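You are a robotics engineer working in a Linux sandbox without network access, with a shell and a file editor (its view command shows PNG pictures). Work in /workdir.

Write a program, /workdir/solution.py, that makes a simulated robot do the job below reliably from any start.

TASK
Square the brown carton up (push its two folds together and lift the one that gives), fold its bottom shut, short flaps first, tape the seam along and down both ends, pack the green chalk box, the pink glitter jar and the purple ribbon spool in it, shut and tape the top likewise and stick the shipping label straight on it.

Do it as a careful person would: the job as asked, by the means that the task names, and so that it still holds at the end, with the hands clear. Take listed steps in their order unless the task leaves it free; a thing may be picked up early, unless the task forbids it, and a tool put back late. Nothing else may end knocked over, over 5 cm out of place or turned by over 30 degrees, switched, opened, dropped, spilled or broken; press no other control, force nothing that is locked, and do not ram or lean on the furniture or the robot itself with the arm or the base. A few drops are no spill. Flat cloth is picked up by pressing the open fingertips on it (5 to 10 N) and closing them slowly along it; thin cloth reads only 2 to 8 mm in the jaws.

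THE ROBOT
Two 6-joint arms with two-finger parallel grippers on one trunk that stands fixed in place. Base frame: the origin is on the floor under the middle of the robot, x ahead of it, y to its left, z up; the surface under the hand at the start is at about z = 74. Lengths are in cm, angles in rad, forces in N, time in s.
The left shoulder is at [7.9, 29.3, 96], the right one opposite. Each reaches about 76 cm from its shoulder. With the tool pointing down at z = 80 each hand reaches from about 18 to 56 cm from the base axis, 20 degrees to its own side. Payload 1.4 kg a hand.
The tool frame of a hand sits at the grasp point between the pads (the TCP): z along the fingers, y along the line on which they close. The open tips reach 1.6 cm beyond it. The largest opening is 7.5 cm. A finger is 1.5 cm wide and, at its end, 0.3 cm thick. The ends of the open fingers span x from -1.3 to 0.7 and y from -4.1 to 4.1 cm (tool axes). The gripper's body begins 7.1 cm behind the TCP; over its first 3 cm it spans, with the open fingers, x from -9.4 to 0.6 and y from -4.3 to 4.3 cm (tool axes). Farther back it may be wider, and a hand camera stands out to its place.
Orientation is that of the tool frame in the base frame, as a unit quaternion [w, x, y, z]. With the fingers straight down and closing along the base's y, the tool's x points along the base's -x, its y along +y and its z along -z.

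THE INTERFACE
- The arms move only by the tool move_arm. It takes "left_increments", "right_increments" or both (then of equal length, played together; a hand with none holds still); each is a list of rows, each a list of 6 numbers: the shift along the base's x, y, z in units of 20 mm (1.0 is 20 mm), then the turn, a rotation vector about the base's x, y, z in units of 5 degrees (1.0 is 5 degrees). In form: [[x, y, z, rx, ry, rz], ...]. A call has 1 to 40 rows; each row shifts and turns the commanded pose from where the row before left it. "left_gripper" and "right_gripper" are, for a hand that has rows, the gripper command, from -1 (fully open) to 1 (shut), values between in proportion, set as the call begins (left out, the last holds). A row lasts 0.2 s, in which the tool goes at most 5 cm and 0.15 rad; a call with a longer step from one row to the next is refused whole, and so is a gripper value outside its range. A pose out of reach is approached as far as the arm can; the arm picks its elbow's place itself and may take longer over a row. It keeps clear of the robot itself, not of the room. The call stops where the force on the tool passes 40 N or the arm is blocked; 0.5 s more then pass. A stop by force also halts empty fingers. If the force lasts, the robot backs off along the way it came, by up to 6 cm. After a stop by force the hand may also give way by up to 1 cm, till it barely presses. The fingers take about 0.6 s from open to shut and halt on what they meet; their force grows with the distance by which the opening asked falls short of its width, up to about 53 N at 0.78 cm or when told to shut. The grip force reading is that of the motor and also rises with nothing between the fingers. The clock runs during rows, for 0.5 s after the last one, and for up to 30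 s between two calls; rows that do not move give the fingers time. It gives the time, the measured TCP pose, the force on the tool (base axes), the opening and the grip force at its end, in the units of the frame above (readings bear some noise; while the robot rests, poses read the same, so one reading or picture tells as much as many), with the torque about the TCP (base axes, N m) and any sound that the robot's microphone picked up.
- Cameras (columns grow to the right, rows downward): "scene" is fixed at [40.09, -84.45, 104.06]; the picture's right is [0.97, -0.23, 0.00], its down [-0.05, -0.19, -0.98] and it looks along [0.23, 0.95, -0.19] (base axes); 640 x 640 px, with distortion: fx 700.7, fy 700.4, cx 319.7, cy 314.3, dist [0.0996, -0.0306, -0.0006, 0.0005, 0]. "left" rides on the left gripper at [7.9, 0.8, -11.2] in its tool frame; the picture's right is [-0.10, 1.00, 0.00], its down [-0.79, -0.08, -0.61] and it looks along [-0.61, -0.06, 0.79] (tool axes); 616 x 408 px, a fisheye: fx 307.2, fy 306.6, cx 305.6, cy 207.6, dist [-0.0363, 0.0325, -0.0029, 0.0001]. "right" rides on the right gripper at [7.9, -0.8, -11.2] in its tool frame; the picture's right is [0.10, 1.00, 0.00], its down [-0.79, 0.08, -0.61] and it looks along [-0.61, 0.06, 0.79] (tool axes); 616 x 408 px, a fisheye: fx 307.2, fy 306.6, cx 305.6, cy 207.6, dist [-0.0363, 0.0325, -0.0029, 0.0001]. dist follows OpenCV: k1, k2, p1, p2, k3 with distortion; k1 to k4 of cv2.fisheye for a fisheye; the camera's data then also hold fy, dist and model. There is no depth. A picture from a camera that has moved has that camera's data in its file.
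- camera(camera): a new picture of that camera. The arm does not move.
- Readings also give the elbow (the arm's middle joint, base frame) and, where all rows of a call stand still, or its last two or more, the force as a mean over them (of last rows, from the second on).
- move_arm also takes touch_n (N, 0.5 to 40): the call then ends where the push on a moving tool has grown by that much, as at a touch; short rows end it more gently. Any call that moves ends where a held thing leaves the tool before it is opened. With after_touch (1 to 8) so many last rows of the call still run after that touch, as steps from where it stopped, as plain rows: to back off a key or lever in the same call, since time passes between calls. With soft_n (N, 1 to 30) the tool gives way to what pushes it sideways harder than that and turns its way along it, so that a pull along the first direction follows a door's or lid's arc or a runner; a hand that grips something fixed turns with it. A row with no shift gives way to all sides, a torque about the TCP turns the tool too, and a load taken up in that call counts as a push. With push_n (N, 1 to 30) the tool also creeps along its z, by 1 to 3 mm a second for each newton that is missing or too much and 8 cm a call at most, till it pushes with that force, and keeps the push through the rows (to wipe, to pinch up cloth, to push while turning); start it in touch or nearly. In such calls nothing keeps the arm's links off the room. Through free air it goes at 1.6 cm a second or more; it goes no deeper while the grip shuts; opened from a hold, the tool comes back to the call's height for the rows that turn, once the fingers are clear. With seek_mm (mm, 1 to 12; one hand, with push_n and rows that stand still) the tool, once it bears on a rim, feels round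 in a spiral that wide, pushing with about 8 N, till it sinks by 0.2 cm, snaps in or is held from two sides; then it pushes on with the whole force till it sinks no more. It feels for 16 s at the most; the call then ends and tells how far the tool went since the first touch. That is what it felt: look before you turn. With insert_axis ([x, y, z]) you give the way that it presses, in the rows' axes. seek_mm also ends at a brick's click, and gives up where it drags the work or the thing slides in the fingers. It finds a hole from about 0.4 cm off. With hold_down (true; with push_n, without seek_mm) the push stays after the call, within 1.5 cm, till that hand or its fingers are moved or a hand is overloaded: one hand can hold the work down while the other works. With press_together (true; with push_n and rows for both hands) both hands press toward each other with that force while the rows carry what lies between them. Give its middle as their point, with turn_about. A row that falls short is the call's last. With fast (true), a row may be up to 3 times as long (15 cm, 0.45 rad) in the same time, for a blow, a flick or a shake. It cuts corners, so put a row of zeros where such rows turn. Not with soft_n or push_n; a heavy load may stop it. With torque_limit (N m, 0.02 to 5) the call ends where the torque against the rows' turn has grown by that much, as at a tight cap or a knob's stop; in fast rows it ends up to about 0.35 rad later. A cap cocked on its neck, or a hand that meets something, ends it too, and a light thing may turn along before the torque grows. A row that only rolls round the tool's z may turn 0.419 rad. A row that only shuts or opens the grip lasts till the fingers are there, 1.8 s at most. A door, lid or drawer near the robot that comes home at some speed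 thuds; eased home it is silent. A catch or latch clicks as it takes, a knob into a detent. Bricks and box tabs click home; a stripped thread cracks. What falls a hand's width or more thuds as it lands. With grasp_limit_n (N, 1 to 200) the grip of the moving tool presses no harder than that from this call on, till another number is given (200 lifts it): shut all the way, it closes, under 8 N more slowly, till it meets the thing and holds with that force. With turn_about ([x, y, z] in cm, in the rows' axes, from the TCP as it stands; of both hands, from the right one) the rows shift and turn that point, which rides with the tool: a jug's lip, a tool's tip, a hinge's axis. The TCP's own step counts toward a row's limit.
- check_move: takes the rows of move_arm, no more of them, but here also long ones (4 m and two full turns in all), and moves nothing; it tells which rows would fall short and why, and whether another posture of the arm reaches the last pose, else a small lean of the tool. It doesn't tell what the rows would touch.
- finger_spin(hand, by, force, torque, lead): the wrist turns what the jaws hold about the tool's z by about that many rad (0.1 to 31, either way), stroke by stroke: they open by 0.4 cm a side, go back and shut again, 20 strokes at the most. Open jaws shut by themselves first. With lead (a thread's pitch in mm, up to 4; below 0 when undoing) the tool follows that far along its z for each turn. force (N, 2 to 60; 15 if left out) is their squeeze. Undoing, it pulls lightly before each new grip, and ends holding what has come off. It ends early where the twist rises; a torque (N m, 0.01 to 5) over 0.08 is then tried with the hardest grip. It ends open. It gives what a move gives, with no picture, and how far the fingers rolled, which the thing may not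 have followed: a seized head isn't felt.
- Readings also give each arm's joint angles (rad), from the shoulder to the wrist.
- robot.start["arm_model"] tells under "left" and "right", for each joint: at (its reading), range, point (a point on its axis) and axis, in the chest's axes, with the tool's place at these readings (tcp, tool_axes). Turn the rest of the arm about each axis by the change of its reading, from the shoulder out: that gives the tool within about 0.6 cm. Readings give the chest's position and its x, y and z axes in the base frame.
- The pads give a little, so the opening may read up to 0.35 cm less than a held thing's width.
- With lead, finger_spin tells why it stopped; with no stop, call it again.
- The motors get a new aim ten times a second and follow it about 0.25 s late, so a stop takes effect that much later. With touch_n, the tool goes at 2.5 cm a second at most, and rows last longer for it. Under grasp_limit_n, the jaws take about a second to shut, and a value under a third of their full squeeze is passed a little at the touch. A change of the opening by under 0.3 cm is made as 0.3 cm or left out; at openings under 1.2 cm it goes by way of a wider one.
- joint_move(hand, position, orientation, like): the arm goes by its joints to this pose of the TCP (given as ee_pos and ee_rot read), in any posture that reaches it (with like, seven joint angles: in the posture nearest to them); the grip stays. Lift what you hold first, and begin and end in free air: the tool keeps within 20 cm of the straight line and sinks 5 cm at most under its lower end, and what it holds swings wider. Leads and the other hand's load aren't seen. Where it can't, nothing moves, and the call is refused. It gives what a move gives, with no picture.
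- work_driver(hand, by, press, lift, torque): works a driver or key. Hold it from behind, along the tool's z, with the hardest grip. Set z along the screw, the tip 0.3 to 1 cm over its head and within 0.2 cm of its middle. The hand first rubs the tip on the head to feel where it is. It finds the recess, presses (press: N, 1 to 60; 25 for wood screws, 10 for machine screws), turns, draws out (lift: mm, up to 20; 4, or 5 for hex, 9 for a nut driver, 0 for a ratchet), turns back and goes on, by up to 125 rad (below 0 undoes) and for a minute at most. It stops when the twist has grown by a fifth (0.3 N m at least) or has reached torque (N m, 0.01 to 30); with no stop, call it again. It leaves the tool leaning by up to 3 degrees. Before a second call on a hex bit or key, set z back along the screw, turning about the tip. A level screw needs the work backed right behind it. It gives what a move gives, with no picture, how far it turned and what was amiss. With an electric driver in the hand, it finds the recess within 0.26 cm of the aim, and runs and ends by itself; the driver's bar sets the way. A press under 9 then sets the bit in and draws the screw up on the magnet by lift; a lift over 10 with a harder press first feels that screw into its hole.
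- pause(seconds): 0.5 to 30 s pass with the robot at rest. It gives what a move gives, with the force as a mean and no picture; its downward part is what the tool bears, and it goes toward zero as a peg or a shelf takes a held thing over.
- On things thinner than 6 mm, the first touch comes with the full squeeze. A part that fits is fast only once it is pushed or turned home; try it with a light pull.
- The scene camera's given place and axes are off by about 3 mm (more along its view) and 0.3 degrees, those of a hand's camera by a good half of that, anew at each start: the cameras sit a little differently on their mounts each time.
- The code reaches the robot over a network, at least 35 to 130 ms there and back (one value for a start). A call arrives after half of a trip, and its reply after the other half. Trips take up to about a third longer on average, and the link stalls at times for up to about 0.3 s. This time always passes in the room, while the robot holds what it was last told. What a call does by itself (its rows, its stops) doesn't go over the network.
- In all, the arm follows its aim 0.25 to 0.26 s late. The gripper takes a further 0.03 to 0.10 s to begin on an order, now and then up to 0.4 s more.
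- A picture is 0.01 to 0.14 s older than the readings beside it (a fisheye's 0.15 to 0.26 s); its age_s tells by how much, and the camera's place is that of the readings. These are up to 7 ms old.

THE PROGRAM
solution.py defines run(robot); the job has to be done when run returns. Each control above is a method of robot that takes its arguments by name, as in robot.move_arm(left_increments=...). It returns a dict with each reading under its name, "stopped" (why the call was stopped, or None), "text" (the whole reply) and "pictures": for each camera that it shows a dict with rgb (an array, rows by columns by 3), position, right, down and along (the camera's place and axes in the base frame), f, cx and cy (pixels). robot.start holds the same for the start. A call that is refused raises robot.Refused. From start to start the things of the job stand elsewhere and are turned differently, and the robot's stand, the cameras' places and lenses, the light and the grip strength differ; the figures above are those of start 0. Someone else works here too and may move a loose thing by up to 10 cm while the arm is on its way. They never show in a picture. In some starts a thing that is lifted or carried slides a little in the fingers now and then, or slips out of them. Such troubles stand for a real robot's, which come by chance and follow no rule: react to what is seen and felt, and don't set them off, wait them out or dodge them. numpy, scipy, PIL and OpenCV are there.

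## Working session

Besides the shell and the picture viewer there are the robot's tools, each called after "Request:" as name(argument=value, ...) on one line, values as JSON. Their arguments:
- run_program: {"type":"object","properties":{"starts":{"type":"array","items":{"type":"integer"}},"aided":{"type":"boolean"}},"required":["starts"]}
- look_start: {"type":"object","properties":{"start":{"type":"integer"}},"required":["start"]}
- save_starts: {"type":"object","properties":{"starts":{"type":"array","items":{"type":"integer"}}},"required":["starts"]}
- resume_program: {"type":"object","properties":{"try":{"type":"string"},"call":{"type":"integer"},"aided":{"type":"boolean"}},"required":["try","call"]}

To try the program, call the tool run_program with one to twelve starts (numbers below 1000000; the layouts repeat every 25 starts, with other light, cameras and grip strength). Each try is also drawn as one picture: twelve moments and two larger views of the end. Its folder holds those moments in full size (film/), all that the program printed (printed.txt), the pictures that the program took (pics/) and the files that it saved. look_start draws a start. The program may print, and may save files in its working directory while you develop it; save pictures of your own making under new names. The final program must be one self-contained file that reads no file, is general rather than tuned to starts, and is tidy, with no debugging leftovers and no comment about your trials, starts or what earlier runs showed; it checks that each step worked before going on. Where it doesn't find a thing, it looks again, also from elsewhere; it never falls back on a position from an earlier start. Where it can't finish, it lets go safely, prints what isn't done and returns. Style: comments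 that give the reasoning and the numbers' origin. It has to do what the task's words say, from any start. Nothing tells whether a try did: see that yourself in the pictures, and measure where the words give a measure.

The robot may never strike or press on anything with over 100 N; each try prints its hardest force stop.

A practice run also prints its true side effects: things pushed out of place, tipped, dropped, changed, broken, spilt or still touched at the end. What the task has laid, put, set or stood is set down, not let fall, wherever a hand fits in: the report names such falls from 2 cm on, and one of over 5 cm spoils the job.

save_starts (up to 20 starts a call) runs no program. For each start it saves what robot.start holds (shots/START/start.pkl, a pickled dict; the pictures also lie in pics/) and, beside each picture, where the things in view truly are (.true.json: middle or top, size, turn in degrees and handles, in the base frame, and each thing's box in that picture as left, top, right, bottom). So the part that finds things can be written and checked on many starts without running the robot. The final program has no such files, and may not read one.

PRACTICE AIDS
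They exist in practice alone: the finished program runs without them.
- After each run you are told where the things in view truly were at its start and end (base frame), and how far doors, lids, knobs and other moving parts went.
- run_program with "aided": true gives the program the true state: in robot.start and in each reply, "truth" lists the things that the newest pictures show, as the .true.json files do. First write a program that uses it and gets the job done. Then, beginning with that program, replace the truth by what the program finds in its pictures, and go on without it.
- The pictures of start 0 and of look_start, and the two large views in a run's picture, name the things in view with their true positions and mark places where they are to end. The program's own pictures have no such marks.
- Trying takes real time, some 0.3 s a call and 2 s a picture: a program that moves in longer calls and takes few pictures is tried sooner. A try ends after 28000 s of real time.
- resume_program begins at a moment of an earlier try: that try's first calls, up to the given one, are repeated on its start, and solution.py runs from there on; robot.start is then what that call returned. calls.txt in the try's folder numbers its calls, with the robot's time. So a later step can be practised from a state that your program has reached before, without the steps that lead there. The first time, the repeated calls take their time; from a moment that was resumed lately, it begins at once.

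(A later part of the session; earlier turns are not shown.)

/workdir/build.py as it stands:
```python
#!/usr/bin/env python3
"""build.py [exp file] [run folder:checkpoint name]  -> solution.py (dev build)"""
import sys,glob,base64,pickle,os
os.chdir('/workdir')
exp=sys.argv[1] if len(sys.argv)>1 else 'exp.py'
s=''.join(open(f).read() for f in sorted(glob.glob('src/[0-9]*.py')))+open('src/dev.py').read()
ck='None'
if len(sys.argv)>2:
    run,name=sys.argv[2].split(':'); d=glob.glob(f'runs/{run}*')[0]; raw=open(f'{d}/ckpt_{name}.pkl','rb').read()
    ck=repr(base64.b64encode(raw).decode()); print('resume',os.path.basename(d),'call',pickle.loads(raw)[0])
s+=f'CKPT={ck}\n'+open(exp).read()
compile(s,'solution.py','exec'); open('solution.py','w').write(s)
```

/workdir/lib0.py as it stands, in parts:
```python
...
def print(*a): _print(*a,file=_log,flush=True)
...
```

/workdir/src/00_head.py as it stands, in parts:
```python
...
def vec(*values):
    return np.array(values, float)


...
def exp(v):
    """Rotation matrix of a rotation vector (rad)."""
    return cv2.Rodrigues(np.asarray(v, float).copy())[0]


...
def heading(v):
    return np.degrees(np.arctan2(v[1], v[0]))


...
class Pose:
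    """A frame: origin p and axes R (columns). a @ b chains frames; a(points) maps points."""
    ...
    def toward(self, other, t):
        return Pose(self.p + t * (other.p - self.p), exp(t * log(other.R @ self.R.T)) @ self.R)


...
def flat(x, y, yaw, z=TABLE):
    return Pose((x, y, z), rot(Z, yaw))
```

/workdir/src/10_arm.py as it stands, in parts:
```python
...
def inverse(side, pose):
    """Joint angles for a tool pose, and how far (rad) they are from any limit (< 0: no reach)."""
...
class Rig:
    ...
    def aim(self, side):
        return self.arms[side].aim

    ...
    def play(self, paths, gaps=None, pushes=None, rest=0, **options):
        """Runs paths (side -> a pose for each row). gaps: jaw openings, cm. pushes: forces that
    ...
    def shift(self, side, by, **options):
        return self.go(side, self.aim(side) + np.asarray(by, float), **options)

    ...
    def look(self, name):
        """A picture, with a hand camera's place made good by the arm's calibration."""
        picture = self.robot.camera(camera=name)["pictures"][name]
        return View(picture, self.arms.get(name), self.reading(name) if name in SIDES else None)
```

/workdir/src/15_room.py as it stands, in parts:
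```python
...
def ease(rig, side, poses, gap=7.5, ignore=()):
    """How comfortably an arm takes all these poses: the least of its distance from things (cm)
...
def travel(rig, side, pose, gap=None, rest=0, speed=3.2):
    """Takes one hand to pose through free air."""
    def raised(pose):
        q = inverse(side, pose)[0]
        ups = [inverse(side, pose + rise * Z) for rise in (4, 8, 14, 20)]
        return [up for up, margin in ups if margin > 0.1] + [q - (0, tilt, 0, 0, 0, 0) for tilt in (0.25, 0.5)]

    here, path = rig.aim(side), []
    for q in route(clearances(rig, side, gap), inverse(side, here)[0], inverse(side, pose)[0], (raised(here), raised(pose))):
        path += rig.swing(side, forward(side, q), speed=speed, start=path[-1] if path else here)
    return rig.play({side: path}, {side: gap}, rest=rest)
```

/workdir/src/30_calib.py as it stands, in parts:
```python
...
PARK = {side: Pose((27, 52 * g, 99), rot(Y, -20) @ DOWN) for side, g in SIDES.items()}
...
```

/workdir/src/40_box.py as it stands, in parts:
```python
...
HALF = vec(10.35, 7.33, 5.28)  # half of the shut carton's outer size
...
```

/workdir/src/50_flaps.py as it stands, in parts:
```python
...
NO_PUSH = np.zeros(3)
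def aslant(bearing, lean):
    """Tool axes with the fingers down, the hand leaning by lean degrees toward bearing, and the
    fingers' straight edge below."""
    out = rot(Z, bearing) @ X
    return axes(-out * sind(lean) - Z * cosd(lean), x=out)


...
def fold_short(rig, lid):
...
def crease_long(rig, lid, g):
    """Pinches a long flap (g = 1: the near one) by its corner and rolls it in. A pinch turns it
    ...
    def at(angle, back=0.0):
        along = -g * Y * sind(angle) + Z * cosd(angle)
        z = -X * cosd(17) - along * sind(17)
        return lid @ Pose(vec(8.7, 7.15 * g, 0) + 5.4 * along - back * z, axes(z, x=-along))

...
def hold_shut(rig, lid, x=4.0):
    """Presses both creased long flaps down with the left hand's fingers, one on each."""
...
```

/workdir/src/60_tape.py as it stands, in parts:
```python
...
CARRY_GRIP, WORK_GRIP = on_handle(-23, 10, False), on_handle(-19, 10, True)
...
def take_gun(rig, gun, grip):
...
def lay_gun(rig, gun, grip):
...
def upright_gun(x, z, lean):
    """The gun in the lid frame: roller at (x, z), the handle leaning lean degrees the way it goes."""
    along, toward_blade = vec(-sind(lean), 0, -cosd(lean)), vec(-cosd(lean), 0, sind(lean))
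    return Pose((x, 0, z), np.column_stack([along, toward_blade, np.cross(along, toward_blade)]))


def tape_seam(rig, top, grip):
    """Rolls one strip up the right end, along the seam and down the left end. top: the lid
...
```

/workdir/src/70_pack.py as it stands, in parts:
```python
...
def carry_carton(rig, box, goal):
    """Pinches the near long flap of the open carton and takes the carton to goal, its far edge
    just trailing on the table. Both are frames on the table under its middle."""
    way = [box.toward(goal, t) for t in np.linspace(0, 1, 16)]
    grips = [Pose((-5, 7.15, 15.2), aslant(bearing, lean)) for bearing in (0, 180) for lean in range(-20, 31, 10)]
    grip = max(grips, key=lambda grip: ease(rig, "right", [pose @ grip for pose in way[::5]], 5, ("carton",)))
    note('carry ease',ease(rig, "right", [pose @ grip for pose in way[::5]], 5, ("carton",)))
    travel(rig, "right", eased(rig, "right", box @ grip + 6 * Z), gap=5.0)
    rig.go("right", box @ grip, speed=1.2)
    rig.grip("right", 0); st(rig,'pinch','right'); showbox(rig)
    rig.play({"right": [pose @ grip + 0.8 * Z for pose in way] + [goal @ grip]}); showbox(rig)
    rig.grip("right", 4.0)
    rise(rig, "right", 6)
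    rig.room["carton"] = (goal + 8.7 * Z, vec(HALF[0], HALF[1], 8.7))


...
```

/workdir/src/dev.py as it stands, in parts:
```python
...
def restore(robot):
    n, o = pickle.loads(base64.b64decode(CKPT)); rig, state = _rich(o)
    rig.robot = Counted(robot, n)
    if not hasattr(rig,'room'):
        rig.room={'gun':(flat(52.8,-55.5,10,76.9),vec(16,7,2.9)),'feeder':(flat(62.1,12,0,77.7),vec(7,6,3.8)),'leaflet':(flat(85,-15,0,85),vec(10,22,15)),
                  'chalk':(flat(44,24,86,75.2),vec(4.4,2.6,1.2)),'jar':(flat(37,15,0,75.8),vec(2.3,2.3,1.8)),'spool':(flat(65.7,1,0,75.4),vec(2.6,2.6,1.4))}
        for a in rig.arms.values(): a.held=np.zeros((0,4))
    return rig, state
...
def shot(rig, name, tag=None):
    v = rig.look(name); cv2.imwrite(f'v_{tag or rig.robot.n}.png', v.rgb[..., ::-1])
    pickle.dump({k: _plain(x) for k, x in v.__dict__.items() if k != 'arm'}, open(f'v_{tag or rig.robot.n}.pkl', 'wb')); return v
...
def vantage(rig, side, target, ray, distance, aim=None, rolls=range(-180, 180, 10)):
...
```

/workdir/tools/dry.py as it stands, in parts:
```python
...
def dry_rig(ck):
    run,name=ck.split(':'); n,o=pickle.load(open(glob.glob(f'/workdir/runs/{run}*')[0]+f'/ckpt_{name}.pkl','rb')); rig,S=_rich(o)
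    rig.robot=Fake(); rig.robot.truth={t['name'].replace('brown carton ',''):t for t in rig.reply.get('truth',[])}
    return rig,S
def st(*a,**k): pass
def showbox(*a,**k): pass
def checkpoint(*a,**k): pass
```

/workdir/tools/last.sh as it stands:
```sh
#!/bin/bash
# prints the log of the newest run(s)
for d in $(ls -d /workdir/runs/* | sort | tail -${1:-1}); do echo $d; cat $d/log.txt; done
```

```bash
cd /workdir && cat > exp.py <<'E'
def now(rig,z,b0=None):
    b=showbox(rig)
    return flat(*b.p[:2],heading(b.R[:,0]),z) if b else b0
def body(rig,B,S):
    W=flat(48,-14,132)
    travel(rig,'left',PARK['left'])
    carry_carton(rig,B,W)
    L=now(rig,84.4,W+10.4*Z); checkpoint('back',rig,**S)
    fold_short(rig,L); L=now(rig,84.4,L); checkpoint('short2',rig,**S)
    travel(rig,'right',PARK['right'])
    for g in (-1,1):
        crease_long(rig,L,g); L=now(rig,84.4,L)
    hold_shut(rig,L); L=now(rig,84.55,L)
    rig.room['carton']=(L+-5.3*Z,HALF)
    checkpoint('long2',rig,**S)
    take_gun(rig,S['stage'],WORK_GRIP)
    travel(rig,'right',L@upright_gun(-15,-5.5,-10)@WORK_GRIP,rest=2,speed=2.2); st(rig,'beside')
    tape_seam(rig,L,WORK_GRIP)
    rig.play({"left": [rig.aim("left")] * 2}, pushes={"left": NO_PUSH}); rig.shift('left',5*Z); showbox(rig)
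    lay_gun(rig,S['stage'],WORK_GRIP)
    checkpoint('taped2',rig,**S)
def experiment(robot):
    rig,S=restore(robot); rig.look('left')
    S=dict(home=flat(51.9+0.9,-55.1-0.4,10,76.9)@Pose((14.15,-5.05,0)),stage=flat(44,-52,60,76.9)@Pose((14.15,-5.05,0)))
    body(rig,flat(42,-4,52),S)
    L=now(rig,84.55)
    travel(rig,'left',vantage(rig,'left',L(vec(6,0,-2)),L.R@vec(-1,0,-0.8),26),gap=7.5,rest=2); shot(rig,'left','L')
    travel(rig,'left',PARK['left'])
    travel(rig,'right',vantage(rig,'right',L(vec(-7,0,-2)),L.R@vec(0.8,-0.6,-0.7),24),gap=7.5,rest=2); shot(rig,'right','R')
E
cat > /tmp/d.py <<'E'
exec(open('/workdir/tools/dry.py').read()); exec(open('/workdir/exp.py').read())
def showitem(*a): pass
def true_box(*a): return Pose()
_n=note
def note(*a):
    if not str(a[0]).startswith('#') and 'behind' not in str(a[0]): _n(*a)
rig,S=dry_rig('060:packed'); rig.reply['right_wrist_force']=np.zeros(3)
DRY_IGNORE={'carton'}
body(rig,flat(42,-4,52),dict(stage=flat(44,-52,60,76.9)@Pose((14.15,-5.05,0))))
E
python3 /tmp/d.py
```

```text
carry ease 0.12
  dry#4 carry_carton:23  r m=0.01 
  dry#5 carry_carton:24  r m=0.01 
  dry#6 rise:115  r m=0.01 
  dry#15 fold_pair:36  l m=0.86 arm=-0.5 r m=0.94 arm=0.3
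  dry#16 fold_short:57  r m=0.90 arm=-0.4
  dry#42 take_gun:39  r m=0.37 gun=-3.6
  dry#43 take_gun:40  r m=0.54 gun=-3.6
  dry#82 lay_gun:48  r m=0.45 table=-0.1
```

```bash
cd /workdir && cat > /tmp/e.py <<'E'
exec(open('/workdir/tools/dry.py').read())
rig,S=dry_rig('060:packed'); travel(rig,'left',PARK['left'])
A,B=flat(42,-4,52),flat(48,-14,132)
way=[A.toward(B,t) for t in np.linspace(0,1,4)]
res=[]
for g in (1,-1):
  for x in (-7,-4,0,4,7):
    for bearing in (0,180):
      for lean in range(-40,51,10):
        grip=Pose((x,7.15*g,15.2),aslant(bearing,lean))
        res.append((round(ease(rig,'right',[p@grip for p in way],5,('carton',)),2),g,x,bearing,lean))
print(sorted(res)[::-1][:14])
for p in way: print(inverse('right',p@Pose((-5,7.15,15.2),aslant(0,-20))))
E
python3 /tmp/e.py
```

```text
[(np.float64(0.98), 1, 4, 180, 10), (np.float64(0.86), 1, 7, 180, 20), (np.float64(0.74), 1, 0, 180, 0), (np.float64(0.69), 1, 7, 180, 10), (np.float64(0.38), 1, -4, 180, -10), (np.float64(0.05), 1, 4, 180, 20), (np.float64(-0.05), 1, 0, 180, 10), (np.float64(-0.22), 1, 7, 180, 30), (np.float64(-0.25), 1, -4, 180, 0), (np.float64(-0.37), 1, -7, 180, -10), (np.float64(-0.94), 1, 0, 180, 20), (np.float64(-0.94), 1, -7, 180, 0), (np.float64(-0.99), 1, -4, 180, 10), (np.float64(-1.01), 1, 4, 180, 30)]
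(array([0.72, 0.06, 2.25, 0.49, 1.51, 2.97]), np.float64(-0.9084153035920677))
(array([0.33, 0.15, 2.14, 0.68, 1.27, 2.12]), np.float64(-0.06448851006405354))
(array([0.08, 0.47, 1.7 , 1.04, 1.23, 1.38]), np.float64(0.4958704425250289))
(array([0.  , 0.93, 0.93, 1.52, 1.31, 0.81]), np.float64(0.018236515987817947))
```

```bash
cd /workdir && python3 - <<'E'
s=open('src/70_pack.py').read()
s=s.replace("grips = [Pose((-5, 7.15, 15.2), aslant(bearing, lean)) for bearing in (0, 180) for lean in range(-20, 31, 10)]","grips = [Pose((x, 7.15, 15.2), aslant(bearing, lean)) for x in (-4, 0, 4) for bearing in (0, 180) for lean in range(-20, 21, 10)]")
open('src/70_pack.py','w').write(s)
E
python3 /tmp/d.py; ./build.py exp.py 060:packed
```

```text
carry ease 0.98
  dry#15 fold_pair:36  l m=0.86 arm=-0.5 r m=0.94 arm=0.3
  dry#16 fold_short:57  r m=0.90 arm=-0.4
  dry#42 take_gun:39  r m=0.37 gun=-3.6
  dry#43 take_gun:40  r m=0.54 gun=-3.6
  dry#82 lay_gun:48  r m=0.45 table=-0.1
resume 060_start8 call 249
```

Request:
resume_program(try="060_start8", call=249, aided=true)

```text
start 8: the program ran to its end; ended at 616 s after 44 calls; force stops 0; side effects: prize carton back top is still touched; prize carton front top is still touched; picture: runs/061_start8/film.png
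truly, at the start (base frame, cm): brown carton middle [47.0, -15.0, 74.2], turned -90.0 degrees; green chalk box middle [43.2, 24.5, 75.2], turned 86.0 degrees; brown carton inside top [42.5, -15.0, 81.3], turned -90.0 degrees; pink glitter jar middle [36.2, 15.4, 75.8], turned -156.0 degrees; purple ribbon spool middle [64.9, 1.5, 75.4], turned -24.0 degrees; shipping label middle [58.8, 12.5, 81.5], turned -90.0 degrees; brown carton left bottom flap middle [38.8, -12.0, 74.8], turned to 0.0 degrees (shut 90.0, open 0.0); brown carton front bottom flap middle [38.4, -15.0, 74.2], turned to 0.0 degrees (shut 90.0, open 0.0); brown carton left wall middle [47.0, -12.0, 74.8], turned to 2.0 degrees (shut 90.0, open 0.0); brown carton back bottom flap middle [38.4, -29.0, 75.1], turned to 0.0 degrees (shut 90.0, open 0.0); brown carton back wall middle [47.0, -29.0, 75.1], turned to 178.0 degrees (shut 90.0, open 0.0); brown carton left top flap middle [55.2, -12.0, 74.8], turned to 0.0 degrees (shut 90.0, open 0.0); label feeder middle [62.1, 12.5, 77.7], turned -90.0 degrees; brown carton front top flap middle [55.6, -15.0, 74.2], turned to 0.0 degrees (shut 90.0, open 0.0); brown carton back top flap middle [55.6, -29.0, 75.1], turned to 0.0 degrees (shut 90.0, open 0.0)
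truly, at the end (base frame, cm): brown carton middle [52.9, -10.0, 79.2], turned -50.0 degrees; green chalk box middle [50.8, -18.2, 75.9], turned -44.0 degrees; pink glitter jar middle [49.6, -10.0, 76.4], turned 127.0 degrees; purple ribbon spool middle [64.9, 1.5, 75.4], turned -24.0 degrees; shipping label middle [58.8, 12.5, 81.5], turned -90.0 degrees; brown carton back top flap middle [44.7, -17.6, 85.8], turned to 65.9 degrees (shut 90.0, open 0.0); brown carton left top flap middle [43.4, -9.6, 83.8], turned to 92.0 degrees (shut 90.0, open 0.0); brown carton front top flap middle [50.2, -12.2, 85.0], turned to 78.1 degrees (shut 90.0, open 0.0); brown carton back wall middle [42.2, -19.6, 79.2], turned to 92.8 degrees (shut 90.0, open 0.0); brown carton right top flap middle [51.6, -20.0, 83.7], turned to 92.9 degrees (shut 90.0, open 0.0); brown carton left wall middle [41.0, -7.0, 79.2], turned to 87.2 degrees (shut 90.0, open 0.0); brown carton left bottom flap middle [43.4, -9.6, 74.5], turned to 89.7 degrees (shut 90.0, open 0.0); brown carton back bottom flap middle [45.0, -17.4, 74.2], turned to 90.0 degrees (shut 90.0, open 0.0); brown carton front bottom flap middle [50.1, -12.3, 74.2], turned to 90.0 degrees (shut 90.0, open 0.0); brown carton right wall middle [54.0, -22.7, 79.2], turned to 87.2 degrees (shut 90.0, open 0.0); brown carton right bottom flap middle [51.6, -20.0, 74.5], turned to 89.7 degrees (shut 90.0, open 0.0)
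truly, parts that move: brown carton left bottom flap turns from 90 (shut) to 0 (open) degrees: 0 at the start, 0 to 89.9 on the way, 89.7 at the end; brown carton front bottom flap turns from 90 (shut) to 0 (open) degrees: 0 at the start, 0 to 90.2 on the way, 90 at the end; brown carton left wall turns from 90 (shut) to 0 (open) degrees: 2 at the start, 2 to 87.3 on the way, 87.2 at the end; brown carton back bottom flap turns from 90 (shut) to 0 (open) degrees: 0 at the start, 0 to 90 on the way, 90 at the end; brown carton back wall turns from 90 (shut) to 0 (open) degrees: 178 at the start, 92.7 to 178 on the way, 92.8 at the end; brown carton left top flap turns from 90 (shut) to 0 (open) degrees: 0 at the start, 0 to 154.3 on the way, 92 at the end; brown carton front top flap turns from 90 (shut) to 0 (open) degrees: 0 at the start, -0.7 to 78.1 on the way, 78.1 at the end; brown carton back top flap turns from 90 (shut) to 0 (open) degrees: 0 at the start, -0.8 to 66 on the way, 65.9 at the end
```

```bash
cd /workdir && tools/last.sh | cut -c1-170
```

```text
/workdir/runs/061_start8
carry ease 0.98
#254 pinch r tip 39.2 3.7 87.3 lag 0.2 -0.1 -0.3 (0 0 0) F (-2 -2 1) g 0.26
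  #254  box 42.2 -3.8 79.2 yaw 53 z -0.0 0.0 10.0 bB=90 bT=-1 fB=90 fT=0 lB=90 lT=6 rT=0 rW=87
  #255  box 47.3 -14.1 79.2 yaw 133 z -0.0 -0.0 10.0 bB=90 bT=1 fB=90 fT=0 lB=90 lT=6 rT=0 rW=87
  #257  box 47.3 -14.1 79.2 yaw 133 z -0.0 -0.0 10.0 bB=90 bT=1 fB=90 fT=0 lB=90 lT=6 rT=0 rW=87
CKPT back 257 526.7
#260 at l tip 41.3 -8.0 88.1 lag 1.1 -1.5 -1.3 (1 2 1) F (-4 4 3) g 3.02
#260 at r tip 53.6 -20.9 88.9 lag 0.4 -0.6 -0.6 (-1 1 0) F (7 0 1) g 3.47
  #260  box 47.9 -14.8 79.2 yaw 133 z 0.0 0.0 10.0 bB=90 bT=1 fT=0 lB=90 lT=8 rB=90 rT=2 rW=87
#261 (9, 9) l tip 41.7 -8.3 88.0 lag 0.9 -1.2 -1.4 (1 2 1) F (-3 4 -3) g 3.02
#261 (9, 9) r tip 53.2 -20.3 88.9 lag 0.4 -0.6 -0.6 (-1 0 0) F (7 -3 0) g 3.5
  #261  box 48.0 -14.8 79.2 yaw 133 z -0.0 0.0 10.0 bB=90 bT=1 fT=0 lB=90 lT=15 rB=90 rT=11 rW=87
    behind {'left': np.float64(-1.6429031735492017), 'right': np.float64(0.6341437632775792)} {'left': np.float64(1.5), 'right': np.float64(3.760972515933095)}
#262 (25, 25) l tip 42.4 -9.2 88.4 lag 0.6 -1.0 -0.6 (1 1 1) F (-4 4 2) g 3.02
#262 (25, 25) r tip 52.7 -19.8 88.7 lag 0.9 -1.1 -0.4 (-2 -1 0) F (8 -4 2) g 3.51
  #262  box 48.0 -14.8 79.2 yaw 133 z -0.0 0.0 10.0 bB=90 bT=1 fT=0 lB=90 lT=27 rB=90 rT=19 rW=87
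    behind {'left': np.float64(-1.2497880724685273), 'right': np.float64(1.1858596960303287)} {'left': np.float64(1.0), 'right': np.float64(5.184004151169489)}
#263 (45, 45) l tip 43.0 -10.0 87.9 lag 0.1 -0.6 -0.0 (2 1 1) F (-7 6 1) g 3.02
#263 (45, 45) r tip 51.2 -18.2 87.4 lag 0.5 -0.7 -0.7 (-1 0 0) F (8 -3 4) g 3.5
  #263  box 48.0 -14.8 79.2 yaw 133 z -0.0 0.0 10.0 bB=90 bT=1 fT=0 lB=90 lT=40 rB=90 rT=51 rW=87
    behind {'left': np.float64(-0.38678163011377703), 'right': np.float64(0.12279239066721381)} {'left': np.float64(1.0), 'right': np.float64(5.331355019970146)}
#264 (70, 70) l tip 43.9 -11.0 86.4 lag 0.1 -0.6 0.4 (1 1 1) F (-6 5 3) g 3.02
#264 (70, 70) r tip 50.5 -17.5 85.6 lag 0.8 -1.0 -0.6 (-2 -1 0) F (8 -1 3) g 3.48
  #264  box 48.0 -14.8 79.2 yaw 133 z -0.0 0.0 10.0 bB=90 bT=0 fT=0 lB=90 lT=65 rB=90 rT=76 rW=87
    behind {'left': np.float64(0.15811907276526843), 'right': np.float64(-0.14459448082732596)} {'left': np.float64(1.1897428873183222), 'right': np.float64(5.15784164297
#265 (105, 105) l tip 45.0 -12.0 84.1 lag 1.0 -1.5 1.3 (-1 -1 1) F (-2 1 3) g 3.02
#265 (105, 105) r tip 50.5 -17.5 82.5 lag 1.0 -1.1 -0.5 (-2 -1 0) F (1 0 6) g 3.47
  #265  box 48.0 -14.8 79.2 yaw 133 z -0.0 0.0 10.0 bB=90 bT=0 fT=0 lB=90 lT=94 rB=90 rT=114 rW=87
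    behind {'left': np.float64(1.7012324531867051), 'right': np.float64(-0.8275826409164078)} {'left': np.float64(3.1897428873183222), 'right': np.float64(4.1647424738776
#266 (105, 105) l tip 44.9 -11.6 83.2 lag 0.9 -1.1 0.4 (0 0 1) F (-1 0 4) g 3.02
#266 (105, 105) r tip 50.5 -17.5 82.4 lag 1.0 -1.2 -0.5 (-2 -1 -1) F (1 -1 4) g 3.47
  #266  box 48.0 -14.8 79.2 yaw 133 z -0.0 0.0 10.0 bB=90 bT=0 fT=0 lB=90 lT=106 rB=90 rT=114 rW=87
    behind {'left': np.float64(0.7088939696362456), 'right': np.float64(-0.8586264241217405)} {'left': np.float64(4.040415650881817), 'right': np.float64(3.13439076493157
#267 (150, 150) l tip 43.1 -9.5 79.8 lag 0.8 -0.7 0.4 (1 -1 1) F (-4 4 2) g 3.02
#267 (150, 150) r tip 52.0 -19.0 79.7 lag 0.8 -0.9 0.1 (-2 -1 -1) F (-8 1 2) g 3.45
  #267  box 47.9 -14.8 79.2 yaw 133 z 0.0 -0.0 10.0 bB=90 bT=0 fB=90 lB=90 lT=154 rB=90 rT=156 rW=87
    behind {'left': np.float64(1.1126389887944361), 'right': np.float64(-1.0033622031484477)} {'left': np.float64(5.37558243743514), 'right': np.float64(1.930356121153438
  #270  box 47.9 -14.8 79.2 yaw 133 z 0.0 0.0 10.0 bB=90 bT=0 fT=0 lB=90 lT=92 rB=90 rT=93 rW=87
  #270  box 47.9 -14.8 79.2 yaw 133 z 0.0 0.0 10.0 bB=90 bT=0 fT=0 lB=90 lT=92 rB=90 rT=93 rW=87
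CKPT short2 270 559.9
#273 in l tip 49.5 -5.7 89.1 lag 1.3 -1.0 -0.3 (0 1 1) F (-3 3 1) g 5.01
  #273  box 47.9 -14.8 79.2 yaw 133 z -0.0 -0.0 10.0 bB=90 bT=0 fB=90 fT=0 lB=90 lT=92 rT=93 rW=87
#274 shut l tip 49.5 -5.7 89.0 lag 1.3 -1.0 -0.4 (0 1 2) F (-3 3 2) g 0.29
  #274  box 48.0 -15.1 79.2 yaw 136 z -0.0 -0.0 10.0 bB=90 bT=0 fB=90 fT=-1 lB=90 lT=92 rT=93 rW=87
#276 40 l tip 47.3 -8.1 88.7 lag 1.4 -1.2 0.4 (-2 -1 2) F (2 -1 6) g 0.3
  #276  box 48.0 -15.1 79.2 yaw 137 z -0.0 0.0 10.0 bB=90 bT=0 fB=90 fT=39 lB=90 lT=92 rB=90 rT=93
#277 80 l tip 45.8 -9.7 86.1 lag 1.2 -1.6 0.5 (-2 -2 1) F (-1 4 11) g 0.31
  #277  box 48.0 -15.1 79.3 yaw 136 z -0.0 0.0 10.0 bB=90 bT=0 fB=90 fT=76 lB=90 lT=92 rB=90 rT=93
  #279  box 48.0 -15.3 79.2 yaw 136 z -0.0 0.0 10.0 bB=90 bT=0 fB=90 fT=41 lB=90 lT=92 rB=90 rT=93
  #280  box 47.9 -15.3 79.2 yaw 137 z -0.0 0.0 10.0 bB=90 bT=0 fB=90 fT=41 lB=90 lT=92 rB=90 rT=93
  #280  box 47.9 -15.3 79.2 yaw 137 z -0.0 0.0 10.0 bB=90 bT=0 fB=90 fT=41 lB=90 lT=92 rB=90 rT=93
#282 in l tip 38.5 -17.0 89.1 lag 0.7 -1.4 -0.4 (0 1 1) F (-4 4 1) g 5.01
  #282  box 47.9 -15.3 79.2 yaw 137 z -0.0 -0.0 10.0 bB=90 bT=0 fB=90 fT=41 lB=90 lT=92 rT=93 rW=87
#283 shut l tip 38.6 -17.0 89.0 lag 0.7 -1.4 -0.4 (1 1 1) F (-2 2 2) g 0.3
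  #283  box 47.3 -15.5 79.2 yaw 140 z 0.0 -0.0 10.0 bB=90 bT=0 fB=90 fT=41 lB=90 lT=92 rT=93 rW=87
#285 40 l tip 41.0 -14.9 88.0 lag 0.9 -1.6 -0.3 (1 1 0) F (0 -1 7) g 0.3
  #285  box 47.4 -15.6 79.2 yaw 139 z -0.0 0.0 10.0 bB=90 bT=40 fB=90 fT=41 lB=90 lT=92 rB=90 rT=93
#286 80 l tip 45.5 -12.7 90.2 lag 4.3 -0.7 4.5 (-4 -10 4) F (-3 7 18) g 0.39
  #286  box 50.8 -16.0 82.6 yaw 144 z 1.4 3.6 9.2 bB=90 bT=49 fB=90 fT=41 lB=90 lT=92 rB=90 rT=93
  #288  box 48.0 -15.5 79.2 yaw 136 z 0.0 0.0 10.0 bB=90 bT=30 fB=90 fT=41 lB=90 lT=92 rB=90 rT=93
  #289  box 47.4 -14.7 79.2 yaw 131 z 0.0 0.0 10.0 bB=90 bT=27 fB=90 fT=41 lB=90 lT=92 rB=90 rT=93
  #289  box 47.4 -14.7 79.2 yaw 131 z 0.0 0.0 10.0 bB=90 bT=27 fB=90 fT=41 lB=90 lT=92 rB=90 rT=93
#291 on l tip 45.5 -12.7 89.4 lag 0.4 -0.6 1.1 (0 -1 1) F (-4 4 3) g 7.49
  #291  box 47.4 -14.7 79.2 yaw 131 z 0.0 -0.0 10.0 bB=90 bT=30 fB=90 fT=44 lB=90 lT=92 rT=93 rW=87
#292 half l tip 45.5 -13.0 88.3 lag 0.4 -1.0 1.6 (0 -1 1) F (0 -1 8) g 5.56
  #292  box 47.5 -14.6 79.2 yaw 131 z -0.0 -0.0 10.0 bB=90 bT=44 fB=90 fT=60 lB=90 lT=92 rT=93 rW=87
  STOP 293 stopped in row 5 (left hand): the arm was blocked (hand on something outside); the commanded pose is now the measured one
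TROUBLE stopped in row 5 (left hand): the arm was blocked (hand on something outside); the commanded pose is
```

```bash
cd /workdir && python3 - <<'E'
s=open('src/15_room.py').read()
s=s.replace("""    here, path = rig.aim(side), []
""","""    here, path = rig.aim(side), []
    rig.arms[side].trim = np.zeros(6)  # it held for the last posture only
""")
open('src/15_room.py','w').write(s)
s=open('src/50_flaps.py').read()
s=s.replace("vec(8.7, 7.15 * g, 0)","vec(9.0, 7.15 * g, 0)")
open('src/50_flaps.py','w').write(s)
s=open('exp.py').read()
a=s.index("    W=flat(48,-14,132)"); b=s.index("    travel(rig,'right',PARK['right'])")
s=s[:a]+"    L=now(rig,84.4)\n"+s[b:]
s=s.replace("rig.look('left')","rig.look('left'); note([a.trim for a in rig.arms.values()])")
open('exp.py','w').write(s)
E
./build.py exp.py 061:short2
```

```text
resume 061_start8 call 270
```

Request:
resume_program(try="061_start8", call=270, aided=true)

```text
start 8: the program ran to its end; ended at 651 s after 40 calls; force stops 0; side effects: prize tape gun is still touched; picture: runs/062_start8/film.png
truly, at the start (base frame, cm): brown carton middle [47.0, -15.0, 74.2], turned -90.0 degrees; green chalk box middle [43.2, 24.5, 75.2], turned 86.0 degrees; brown carton inside top [42.5, -15.0, 81.3], turned -90.0 degrees; pink glitter jar middle [36.2, 15.4, 75.8], turned -156.0 degrees; purple ribbon spool middle [64.9, 1.5, 75.4], turned -24.0 degrees; shipping label middle [58.8, 12.5, 81.5], turned -90.0 degrees; brown carton left bottom flap middle [38.8, -12.0, 74.8], turned to 0.0 degrees (shut 90.0, open 0.0); brown carton front bottom flap middle [38.4, -15.0, 74.2], turned to 0.0 degrees (shut 90.0, open 0.0); brown carton left wall middle [47.0, -12.0, 74.8], turned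 to 2.0 degrees (shut 90.0, open 0.0); brown carton back bottom flap middle [38.4, -29.0, 75.1], turned to 0.0 degrees (shut 90.0, open 0.0); brown carton back wall middle [47.0, -29.0, 75.1], turned to 178.0 degrees (shut 90.0, open 0.0); brown carton left top flap middle [55.2, -12.0, 74.8], turned to 0.0 degrees (shut 90.0, open 0.0); label feeder middle [62.1, 12.5, 77.7], turned -90.0 degrees; brown carton front top flap middle [55.6, -15.0, 74.2], turned to 0.0 degrees (shut 90.0, open 0.0); brown carton back top flap middle [55.6, -29.0, 75.1], turned to 0.0 degrees (shut 90.0, open 0.0)
truly, at the end (base frame, cm): brown carton middle [51.4, -8.9, 79.2], turned -43.0 degrees; purple ribbon spool middle [64.9, 1.5, 75.4], turned -24.0 degrees; shipping label middle [58.8, 12.5, 81.5], turned -90.0 degrees; brown carton front top flap middle [48.9, -11.5, 84.3], turned to 90.4 degrees (shut 90.0, open 0.0); blue tape gun middle [55.3, -22.5, 98.5], turned 140.0 degrees; brown carton left top flap middle [42.0, -9.8, 83.8], turned to 92.1 degrees (shut 90.0, open 0.0); brown carton back top flap middle [44.5, -17.2, 84.3], turned to 90.4 degrees (shut 90.0, open 0.0); brown carton left wall middle [39.2, -7.5, 79.2], turned to 87.2 degrees (shut 90.0, open 0.0); brown carton right top flap middle [51.5, -19.0, 83.7], turned to 93.1 degrees (shut 90.0, open 0.0); brown carton left bottom flap middle [42.0, -9.8, 74.5], turned to 89.7 degrees (shut 90.0, open 0.0); brown carton back wall middle [42.1, -19.8, 79.2], turned to 92.7 degrees (shut 90.0, open 0.0); brown carton right wall middle [54.2, -21.3, 79.2], turned to 87.3 degrees (shut 90.0, open 0.0); label feeder middle [62.1, 12.5, 77.7], turned -90.0 degrees; leaflet middle [84.4, -22.0, 87.3], turned -90.0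 degrees
truly, parts that move: brown carton left bottom flap turns from 90 (shut) to 0 (open) degrees: 0 at the start, 0 to 89.8 on the way, 89.7 at the end; brown carton front bottom flap turns from 90 (shut) to 0 (open) degrees: 0 at the start, 0 to 90.2 on the way, 90 at the end; brown carton left wall turns from 90 (shut) to 0 (open) degrees: 2 at the start, 2 to 87.3 on the way, 87.2 at the end; brown carton back bottom flap turns from 90 (shut) to 0 (open) degrees: 0 at the start, 0 to 90 on the way, 90 at the end; brown carton back wall turns from 90 (shut) to 0 (open) degrees: 178 at the start, 92.7 to 178 on the way, 92.7 at the end; brown carton left top flap turns from 90 (shut) to 0 (open) degrees: 0 at the start, 0 to 154.3 on the way, 92.1 at the end; brown carton front top flap turns from 90 (shut) to 0 (open) degrees: 0 at the start, -0.5 to 90.4 on the way, 90.4 at the end; brown carton back top flap turns from 90 (shut) to 0 (open) degrees: 0 at the start, -0.8 to 90.4 on the way, 90.4 at the end
```

```bash
cd /workdir && tools/last.sh | cut -c1-130
```

```text
/workdir/runs/062_start8
[array([ 0.  ,  0.04, -0.11,  0.08,  0.  ,  0.  ]), array([0., 0., 0., 0., 0., 0.])]
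  #271  box 47.9 -14.8 79.2 yaw 133 z 0.0 0.0 10.0 bB=90 bT=0 fB=90 fT=0 lB=90 lT=92 rB=90 rT=93 rW=87
#274 in l tip 47.9 -4.1 88.9 lag -0.2 0.3 -0.5 (0 0 1) F (-4 3 3) g 5.01
  #274  box 47.9 -14.8 79.2 yaw 133 z 0.0 0.0 10.0 bB=90 bT=0 fB=90 fT=0 lB=90 lT=92 rB=90 rT=93 rW=87
#275 shut l tip 47.9 -4.1 88.8 lag -0.1 0.3 -0.7 (0 0 2) F (-2 2 1) g 0.3
  #275  box 47.9 -15.2 79.2 yaw 136 z 0.0 0.0 10.0 bB=90 bT=0 fB=90 fT=0 lB=90 lT=92 rB=90 rT=93 rW=87
#277 40 l tip 45.8 -6.4 88.5 lag 0.1 0.2 0.2 (-2 -1 1) F (-1 2 10) g 0.3
  #277  box 47.9 -15.1 79.3 yaw 137 z -0.0 0.1 10.0 bB=90 bT=0 fB=90 fT=39 lB=90 lT=92 rB=90 rT=93 rW=87
#278 80 l tip 44.5 -7.9 86.0 lag 0.0 -0.1 0.4 (-1 -2 0) F (0 1 8) g 0.31
  #278  box 47.8 -15.2 79.2 yaw 136 z 0.0 0.0 10.0 bB=90 bT=0 fB=90 fT=76 lB=90 lT=92 rB=90 rT=93 rW=87
  #280  box 47.8 -15.2 79.2 yaw 136 z 0.0 0.0 10.0 bB=90 bT=0 fB=90 fT=41 lB=90 lT=92 rB=90 rT=93 rW=87
  #281  box 47.8 -15.2 79.2 yaw 136 z 0.0 0.0 10.0 bB=90 bT=0 fB=90 fT=41 lB=90 lT=92 rB=90 rT=93 rW=87
  #281  box 47.8 -15.2 79.2 yaw 136 z 0.0 0.0 10.0 bB=90 bT=0 fB=90 fT=41 lB=90 lT=92 rB=90 rT=93 rW=87
#283 in l tip 37.3 -14.8 88.8 lag -0.1 0.3 -0.6 (0 0 1) F (-5 5 3) g 5.01
  #283  box 47.8 -15.2 79.2 yaw 136 z 0.0 0.0 10.0 bB=90 bT=0 fB=90 fT=41 lB=90 lT=92 rB=90 rT=93 rW=87
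#284 shut l tip 37.4 -14.8 88.8 lag -0.1 0.3 -0.7 (0 0 1) F (-2 2 1) g 0.3
  #284  box 47.5 -15.2 79.2 yaw 138 z 0.0 0.0 10.0 bB=90 bT=0 fB=90 fT=41 lB=90 lT=92 rB=90 rT=93 rW=87
#286 40 l tip 39.5 -12.8 87.8 lag -0.2 0.0 -0.5 (1 0 0) F (-1 -2 8) g 0.31
  #286  box 47.5 -15.1 79.2 yaw 137 z 0.0 0.0 10.0 bB=90 bT=39 fB=90 fT=41 lB=90 lT=92 rB=90 rT=93 rW=87
#287 80 l tip 40.4 -11.7 85.0 lag -0.4 -0.1 -0.6 (1 1 0) F (-2 0 6) g 0.3
  #287  box 47.5 -14.9 79.2 yaw 137 z 0.0 0.0 10.0 bB=90 bT=76 fB=90 fT=41 lB=90 lT=92 rB=90 rT=93 rW=87
  #289  box 47.6 -14.8 79.2 yaw 138 z 0.0 0.0 10.0 bB=90 bT=41 fB=90 fT=41 lB=90 lT=92 rB=90 rT=93 rW=87
  #290  box 47.6 -14.8 79.2 yaw 138 z 0.0 0.0 10.0 bB=90 bT=41 fB=90 fT=41 lB=90 lT=92 rB=90 rT=93 rW=87
  #290  box 47.6 -14.8 79.2 yaw 138 z 0.0 0.0 10.0 bB=90 bT=41 fB=90 fT=41 lB=90 lT=92 rB=90 rT=93 rW=87
#292 on l tip 45.1 -12.3 88.6 lag 0.2 0.1 0.3 (-1 -1 1) F (0 -1 4) g 7.5
  #292  box 47.6 -14.8 79.2 yaw 138 z 0.0 0.0 10.0 bB=90 bT=41 fB=90 fT=46 lB=90 lT=92 rB=90 rT=93 rW=87
#293 half l tip 45.4 -12.4 87.4 lag 0.5 -0.0 0.6 (-1 -2 1) F (0 -1 6) g 5.58
  #293  box 47.5 -14.8 79.2 yaw 138 z 0.0 0.0 10.0 bB=90 bT=62 fB=90 fT=64 lB=90 lT=92 rB=90 rT=93 rW=87
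#294 down l tip 45.6 -12.3 85.5 lag 0.7 0.1 0.5 (-1 -2 1) F (-5 5 16) g 4.46
  #294  box 47.5 -14.8 79.2 yaw 138 z 0.0 0.0 10.0 bB=90 bT=90 fB=90 fT=90 lB=90 lT=92 rB=90 rT=93 rW=87
  #294  box 47.5 -14.8 79.2 yaw 138 z 0.0 0.0 10.0 bB=90 bT=90 fB=90 fT=90 lB=90 lT=92 rB=90 rT=93 rW=87
CKPT long2 294 615.3
#297 gun r tip 43.4 -57.0 74.6 lag 0.3 -0.1 -0.3 (0 0 0) F (0 -2 2) g 2.18
#299 beside l tip 45.6 -12.4 85.5 lag 0.6 0.0 0.5 (-1 -2 1) F (-2 3 16) g 4.49
#299 beside r tip 65.1 -27.7 96.3 lag 0.1 -0.1 -0.7 (0 1 0) F (1 0 -2) g 2.18
#300 (np.float64(-11.5), -5.5, -10, 0, 0) at -11.6 0.3 -6.5 F (-8 -4 -5) box -0.0 0.0 -5.3 tilt (0 0)
  SOUND 301 ['rip']
#301 (np.float64(-11.5), -5.5, -10, 3.5, 0) at -11.4 0.4 -6.5 F (-5 0 -5) box -0.0 0.0 -5.3 tilt (0 0)
#302 (np.float64(-11.5), -0.2, -10, 3.5, 0) at -11.3 0.3 -1.2 F (-3 0 -7) box -0.0 0.0 -5.3 tilt (0 0)
#303 (np.float64(-11.5), np.float64(0.2), -10, 3.5, 0) at -10.8 0.2 -0.2 F (-5 -1 -6) box -0.0 0.0 -5.3 tilt (0 0)
#304 (np.float64(-11.5), np.float64(0.6), -10, 3.5, 0) at -8.0 0.5 0.5 F (-1 -1 -4) box -0.0 0.0 -5.3 tilt (0 0)
  SOUND 305 ['snap, rip']
#305 (-4, 1.2, -10, 0.3, 5) at -4.4 0.2 0.6 F (-5 -2 2) box -0.0 0.0 -5.3 tilt (0 0)
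  SOUND 307 ['rip']
  #307  box 47.5 -14.8 79.2 yaw 138 z -0.0 0.0 10.0 bB=90 bT=90 fB=90 fT=90 lB=90 lT=92 rB=90 rT=93
  STOP 310 stopped in row 3 (left hand): the arm was blocked (hand on something outside); the commanded pose is now the measured o
TROUBLE stopped in row 3 (left hand): the arm was blocked (hand on something outside); the commanded pose is
```

```bash
cd /workdir; tail -8 runs/062_start8/calls.txt | cut -c1-400; ls runs/062_start8/film runs/062_start8/pics | head -40; grep -h "^#\|SOUND" runs/046_start8/log.txt | sed -n 3,32p | cut -c1-120
```

```text
303 638.9 s move_arm
304 639.7 s move_arm
305 642.2 s move_arm
306 643.6 s move_arm
307 645.0 s move_arm
308 647.8 s move_arm
309 649.0 s move_arm
310 650.6 s move_arm
runs/062_start8/film:
00_501s.png
01_501s.png
02_534s.png
03_534s.png
04_564s.png
05_564s.png
06_593s.png
07_593s.png
08_632s.png
09_632s.png
10_651s.png
11_651s.png

runs/062_start8/pics:
328_left.json
328_left.png
#148 beside l tip 44.2 -10.3 92.4 lag 0.5 -0.2 0.6 (-1 -3 1) F (-1 2 14) g 4.5
#148 beside r tip 62.4 -27.0 103.3 lag 0.1 0.0 -0.5 (0 1 0) F (1 0 -2) g 2.18
#151 (np.float64(-11.5), -5.5, -10, 0, 0) at -11.4 0.3 -6.3 F (-5 -3 -4) box -0.0 0.0 -5.3 tilt (0 0)
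#152 (np.float64(-11.5), -5.5, -10, 3.5, 0) at -11.4 0.2 -6.3 F (-5 -2 -5) box -0.0 0.0 -5.3 tilt (0 0)
  SOUND 153 ['rip, rip']
#153 (np.float64(-11.5), -0.2, -10, 3.5, 0) at -11.4 0.3 -1.1 F (-4 -1 -7) box -0.0 0.0 -5.3 tilt (0 0)
#154 (np.float64(-11.5), np.float64(0.2), -10, 3.5, 0) at -10.9 0.3 -0.2 F (-4 2 -5) box -0.0 0.0 -5.3 tilt (0 0)
#155 (np.float64(-11.5), np.float64(0.6), -10, 3.5, 0) at -7.0 0.7 0.9 F (-4 -2 -3) box -0.0 0.0 -5.3 tilt (0 0)
  SOUND 156 ['rip, rip']
#156 (-4, 1.2, -10, 0.3, 5) at -4.1 0.2 0.7 F (-5 -3 1) box -0.0 0.0 -5.3 tilt (0 0)
#161 brace l tip 49.2 -7.6 92.3 lag 0.4 0.2 0.4 (-1 -2 1) F (0 1 13) g 0.0
  SOUND 162 ['rip, rip, rip, rip']
#162 (2, 1.2, 20, 0.3, 5) at 2.0 0.3 0.7 F (-2 -3 2) box -0.0 0.0 -5.3 tilt (0 0)
  SOUND 163 ['rip, rip, rip, rip']
#163 (9.5, 1.2, 55, 0.3, 5) at 9.2 0.3 0.7 F (-2 2 0) box -0.0 0.0 -5.3 tilt (0 0)
#164 (np.float64(10.2), 1.2, 55, 0.3, 5) at 11.2 0.4 -1.0 F (-1 1 -2) box -0.0 0.0 -5.3 tilt (0 0)
  SOUND 165 ['rip']
#165 (np.float64(11.5), -1.0, 55, -3.5, 0) at 11.1 0.1 -1.2 F (4 -1 -4) box -0.0 0.0 -5.3 tilt (0 0)
  SOUND 166 ['rip']
#166 (np.float64(11.5), -6, 55, -3.5, 0.3) at 11.2 0.1 -6.2 F (4 -1 -1) box -0.0 0.0 -5.3 tilt (0 0)
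#167 (np.float64(11.5), -6, 48, -3.5, 0) at 11.2 0.4 -6.4 F (4 0 -7) box -0.0 0.0 -5.3 tilt (0 0)
  SOUND 168 ['snap']
#168 (np.float64(11.5), -6, 41, -3.5, 0) at 11.3 0.3 -6.4 F (4 1 -8) box -0.0 0.0 -5.3 tilt (0 0)
#169 (np.float64(11.5), -6, 34, -3.5, 0) at 11.6 0.1 -6.3 F (6 -2 -9) box -0.0 -0.1 -5.3 tilt (0 0)
#170 (np.float64(11.5), -6, 27, -3.5, 0) at 11.9 -0.4 -5.7 F (7 0 -7) box -0.0 -0.1 -5.3 tilt (0 0)
#171 (np.float64(11.5), -6, 27, 0, 0) at 12.0 -0.4 -5.8 F (2 -3 -5) box -0.0 -0.1 -5.3 tilt (0 0)
#172 (np.float64(14.6), -6, 27, 0, 0) at 14.2 0.5 -6.9 F (-2 3 -7) box -0.0 -0.1 -5.3 tilt (0 0)
#173 (np.float64(15.6), 3, 27, 0, 0) at 15.1 0.3 2.4 F (-1 -1 -6) box -0.0 -0.1 -5.3 tilt (0 0)
```

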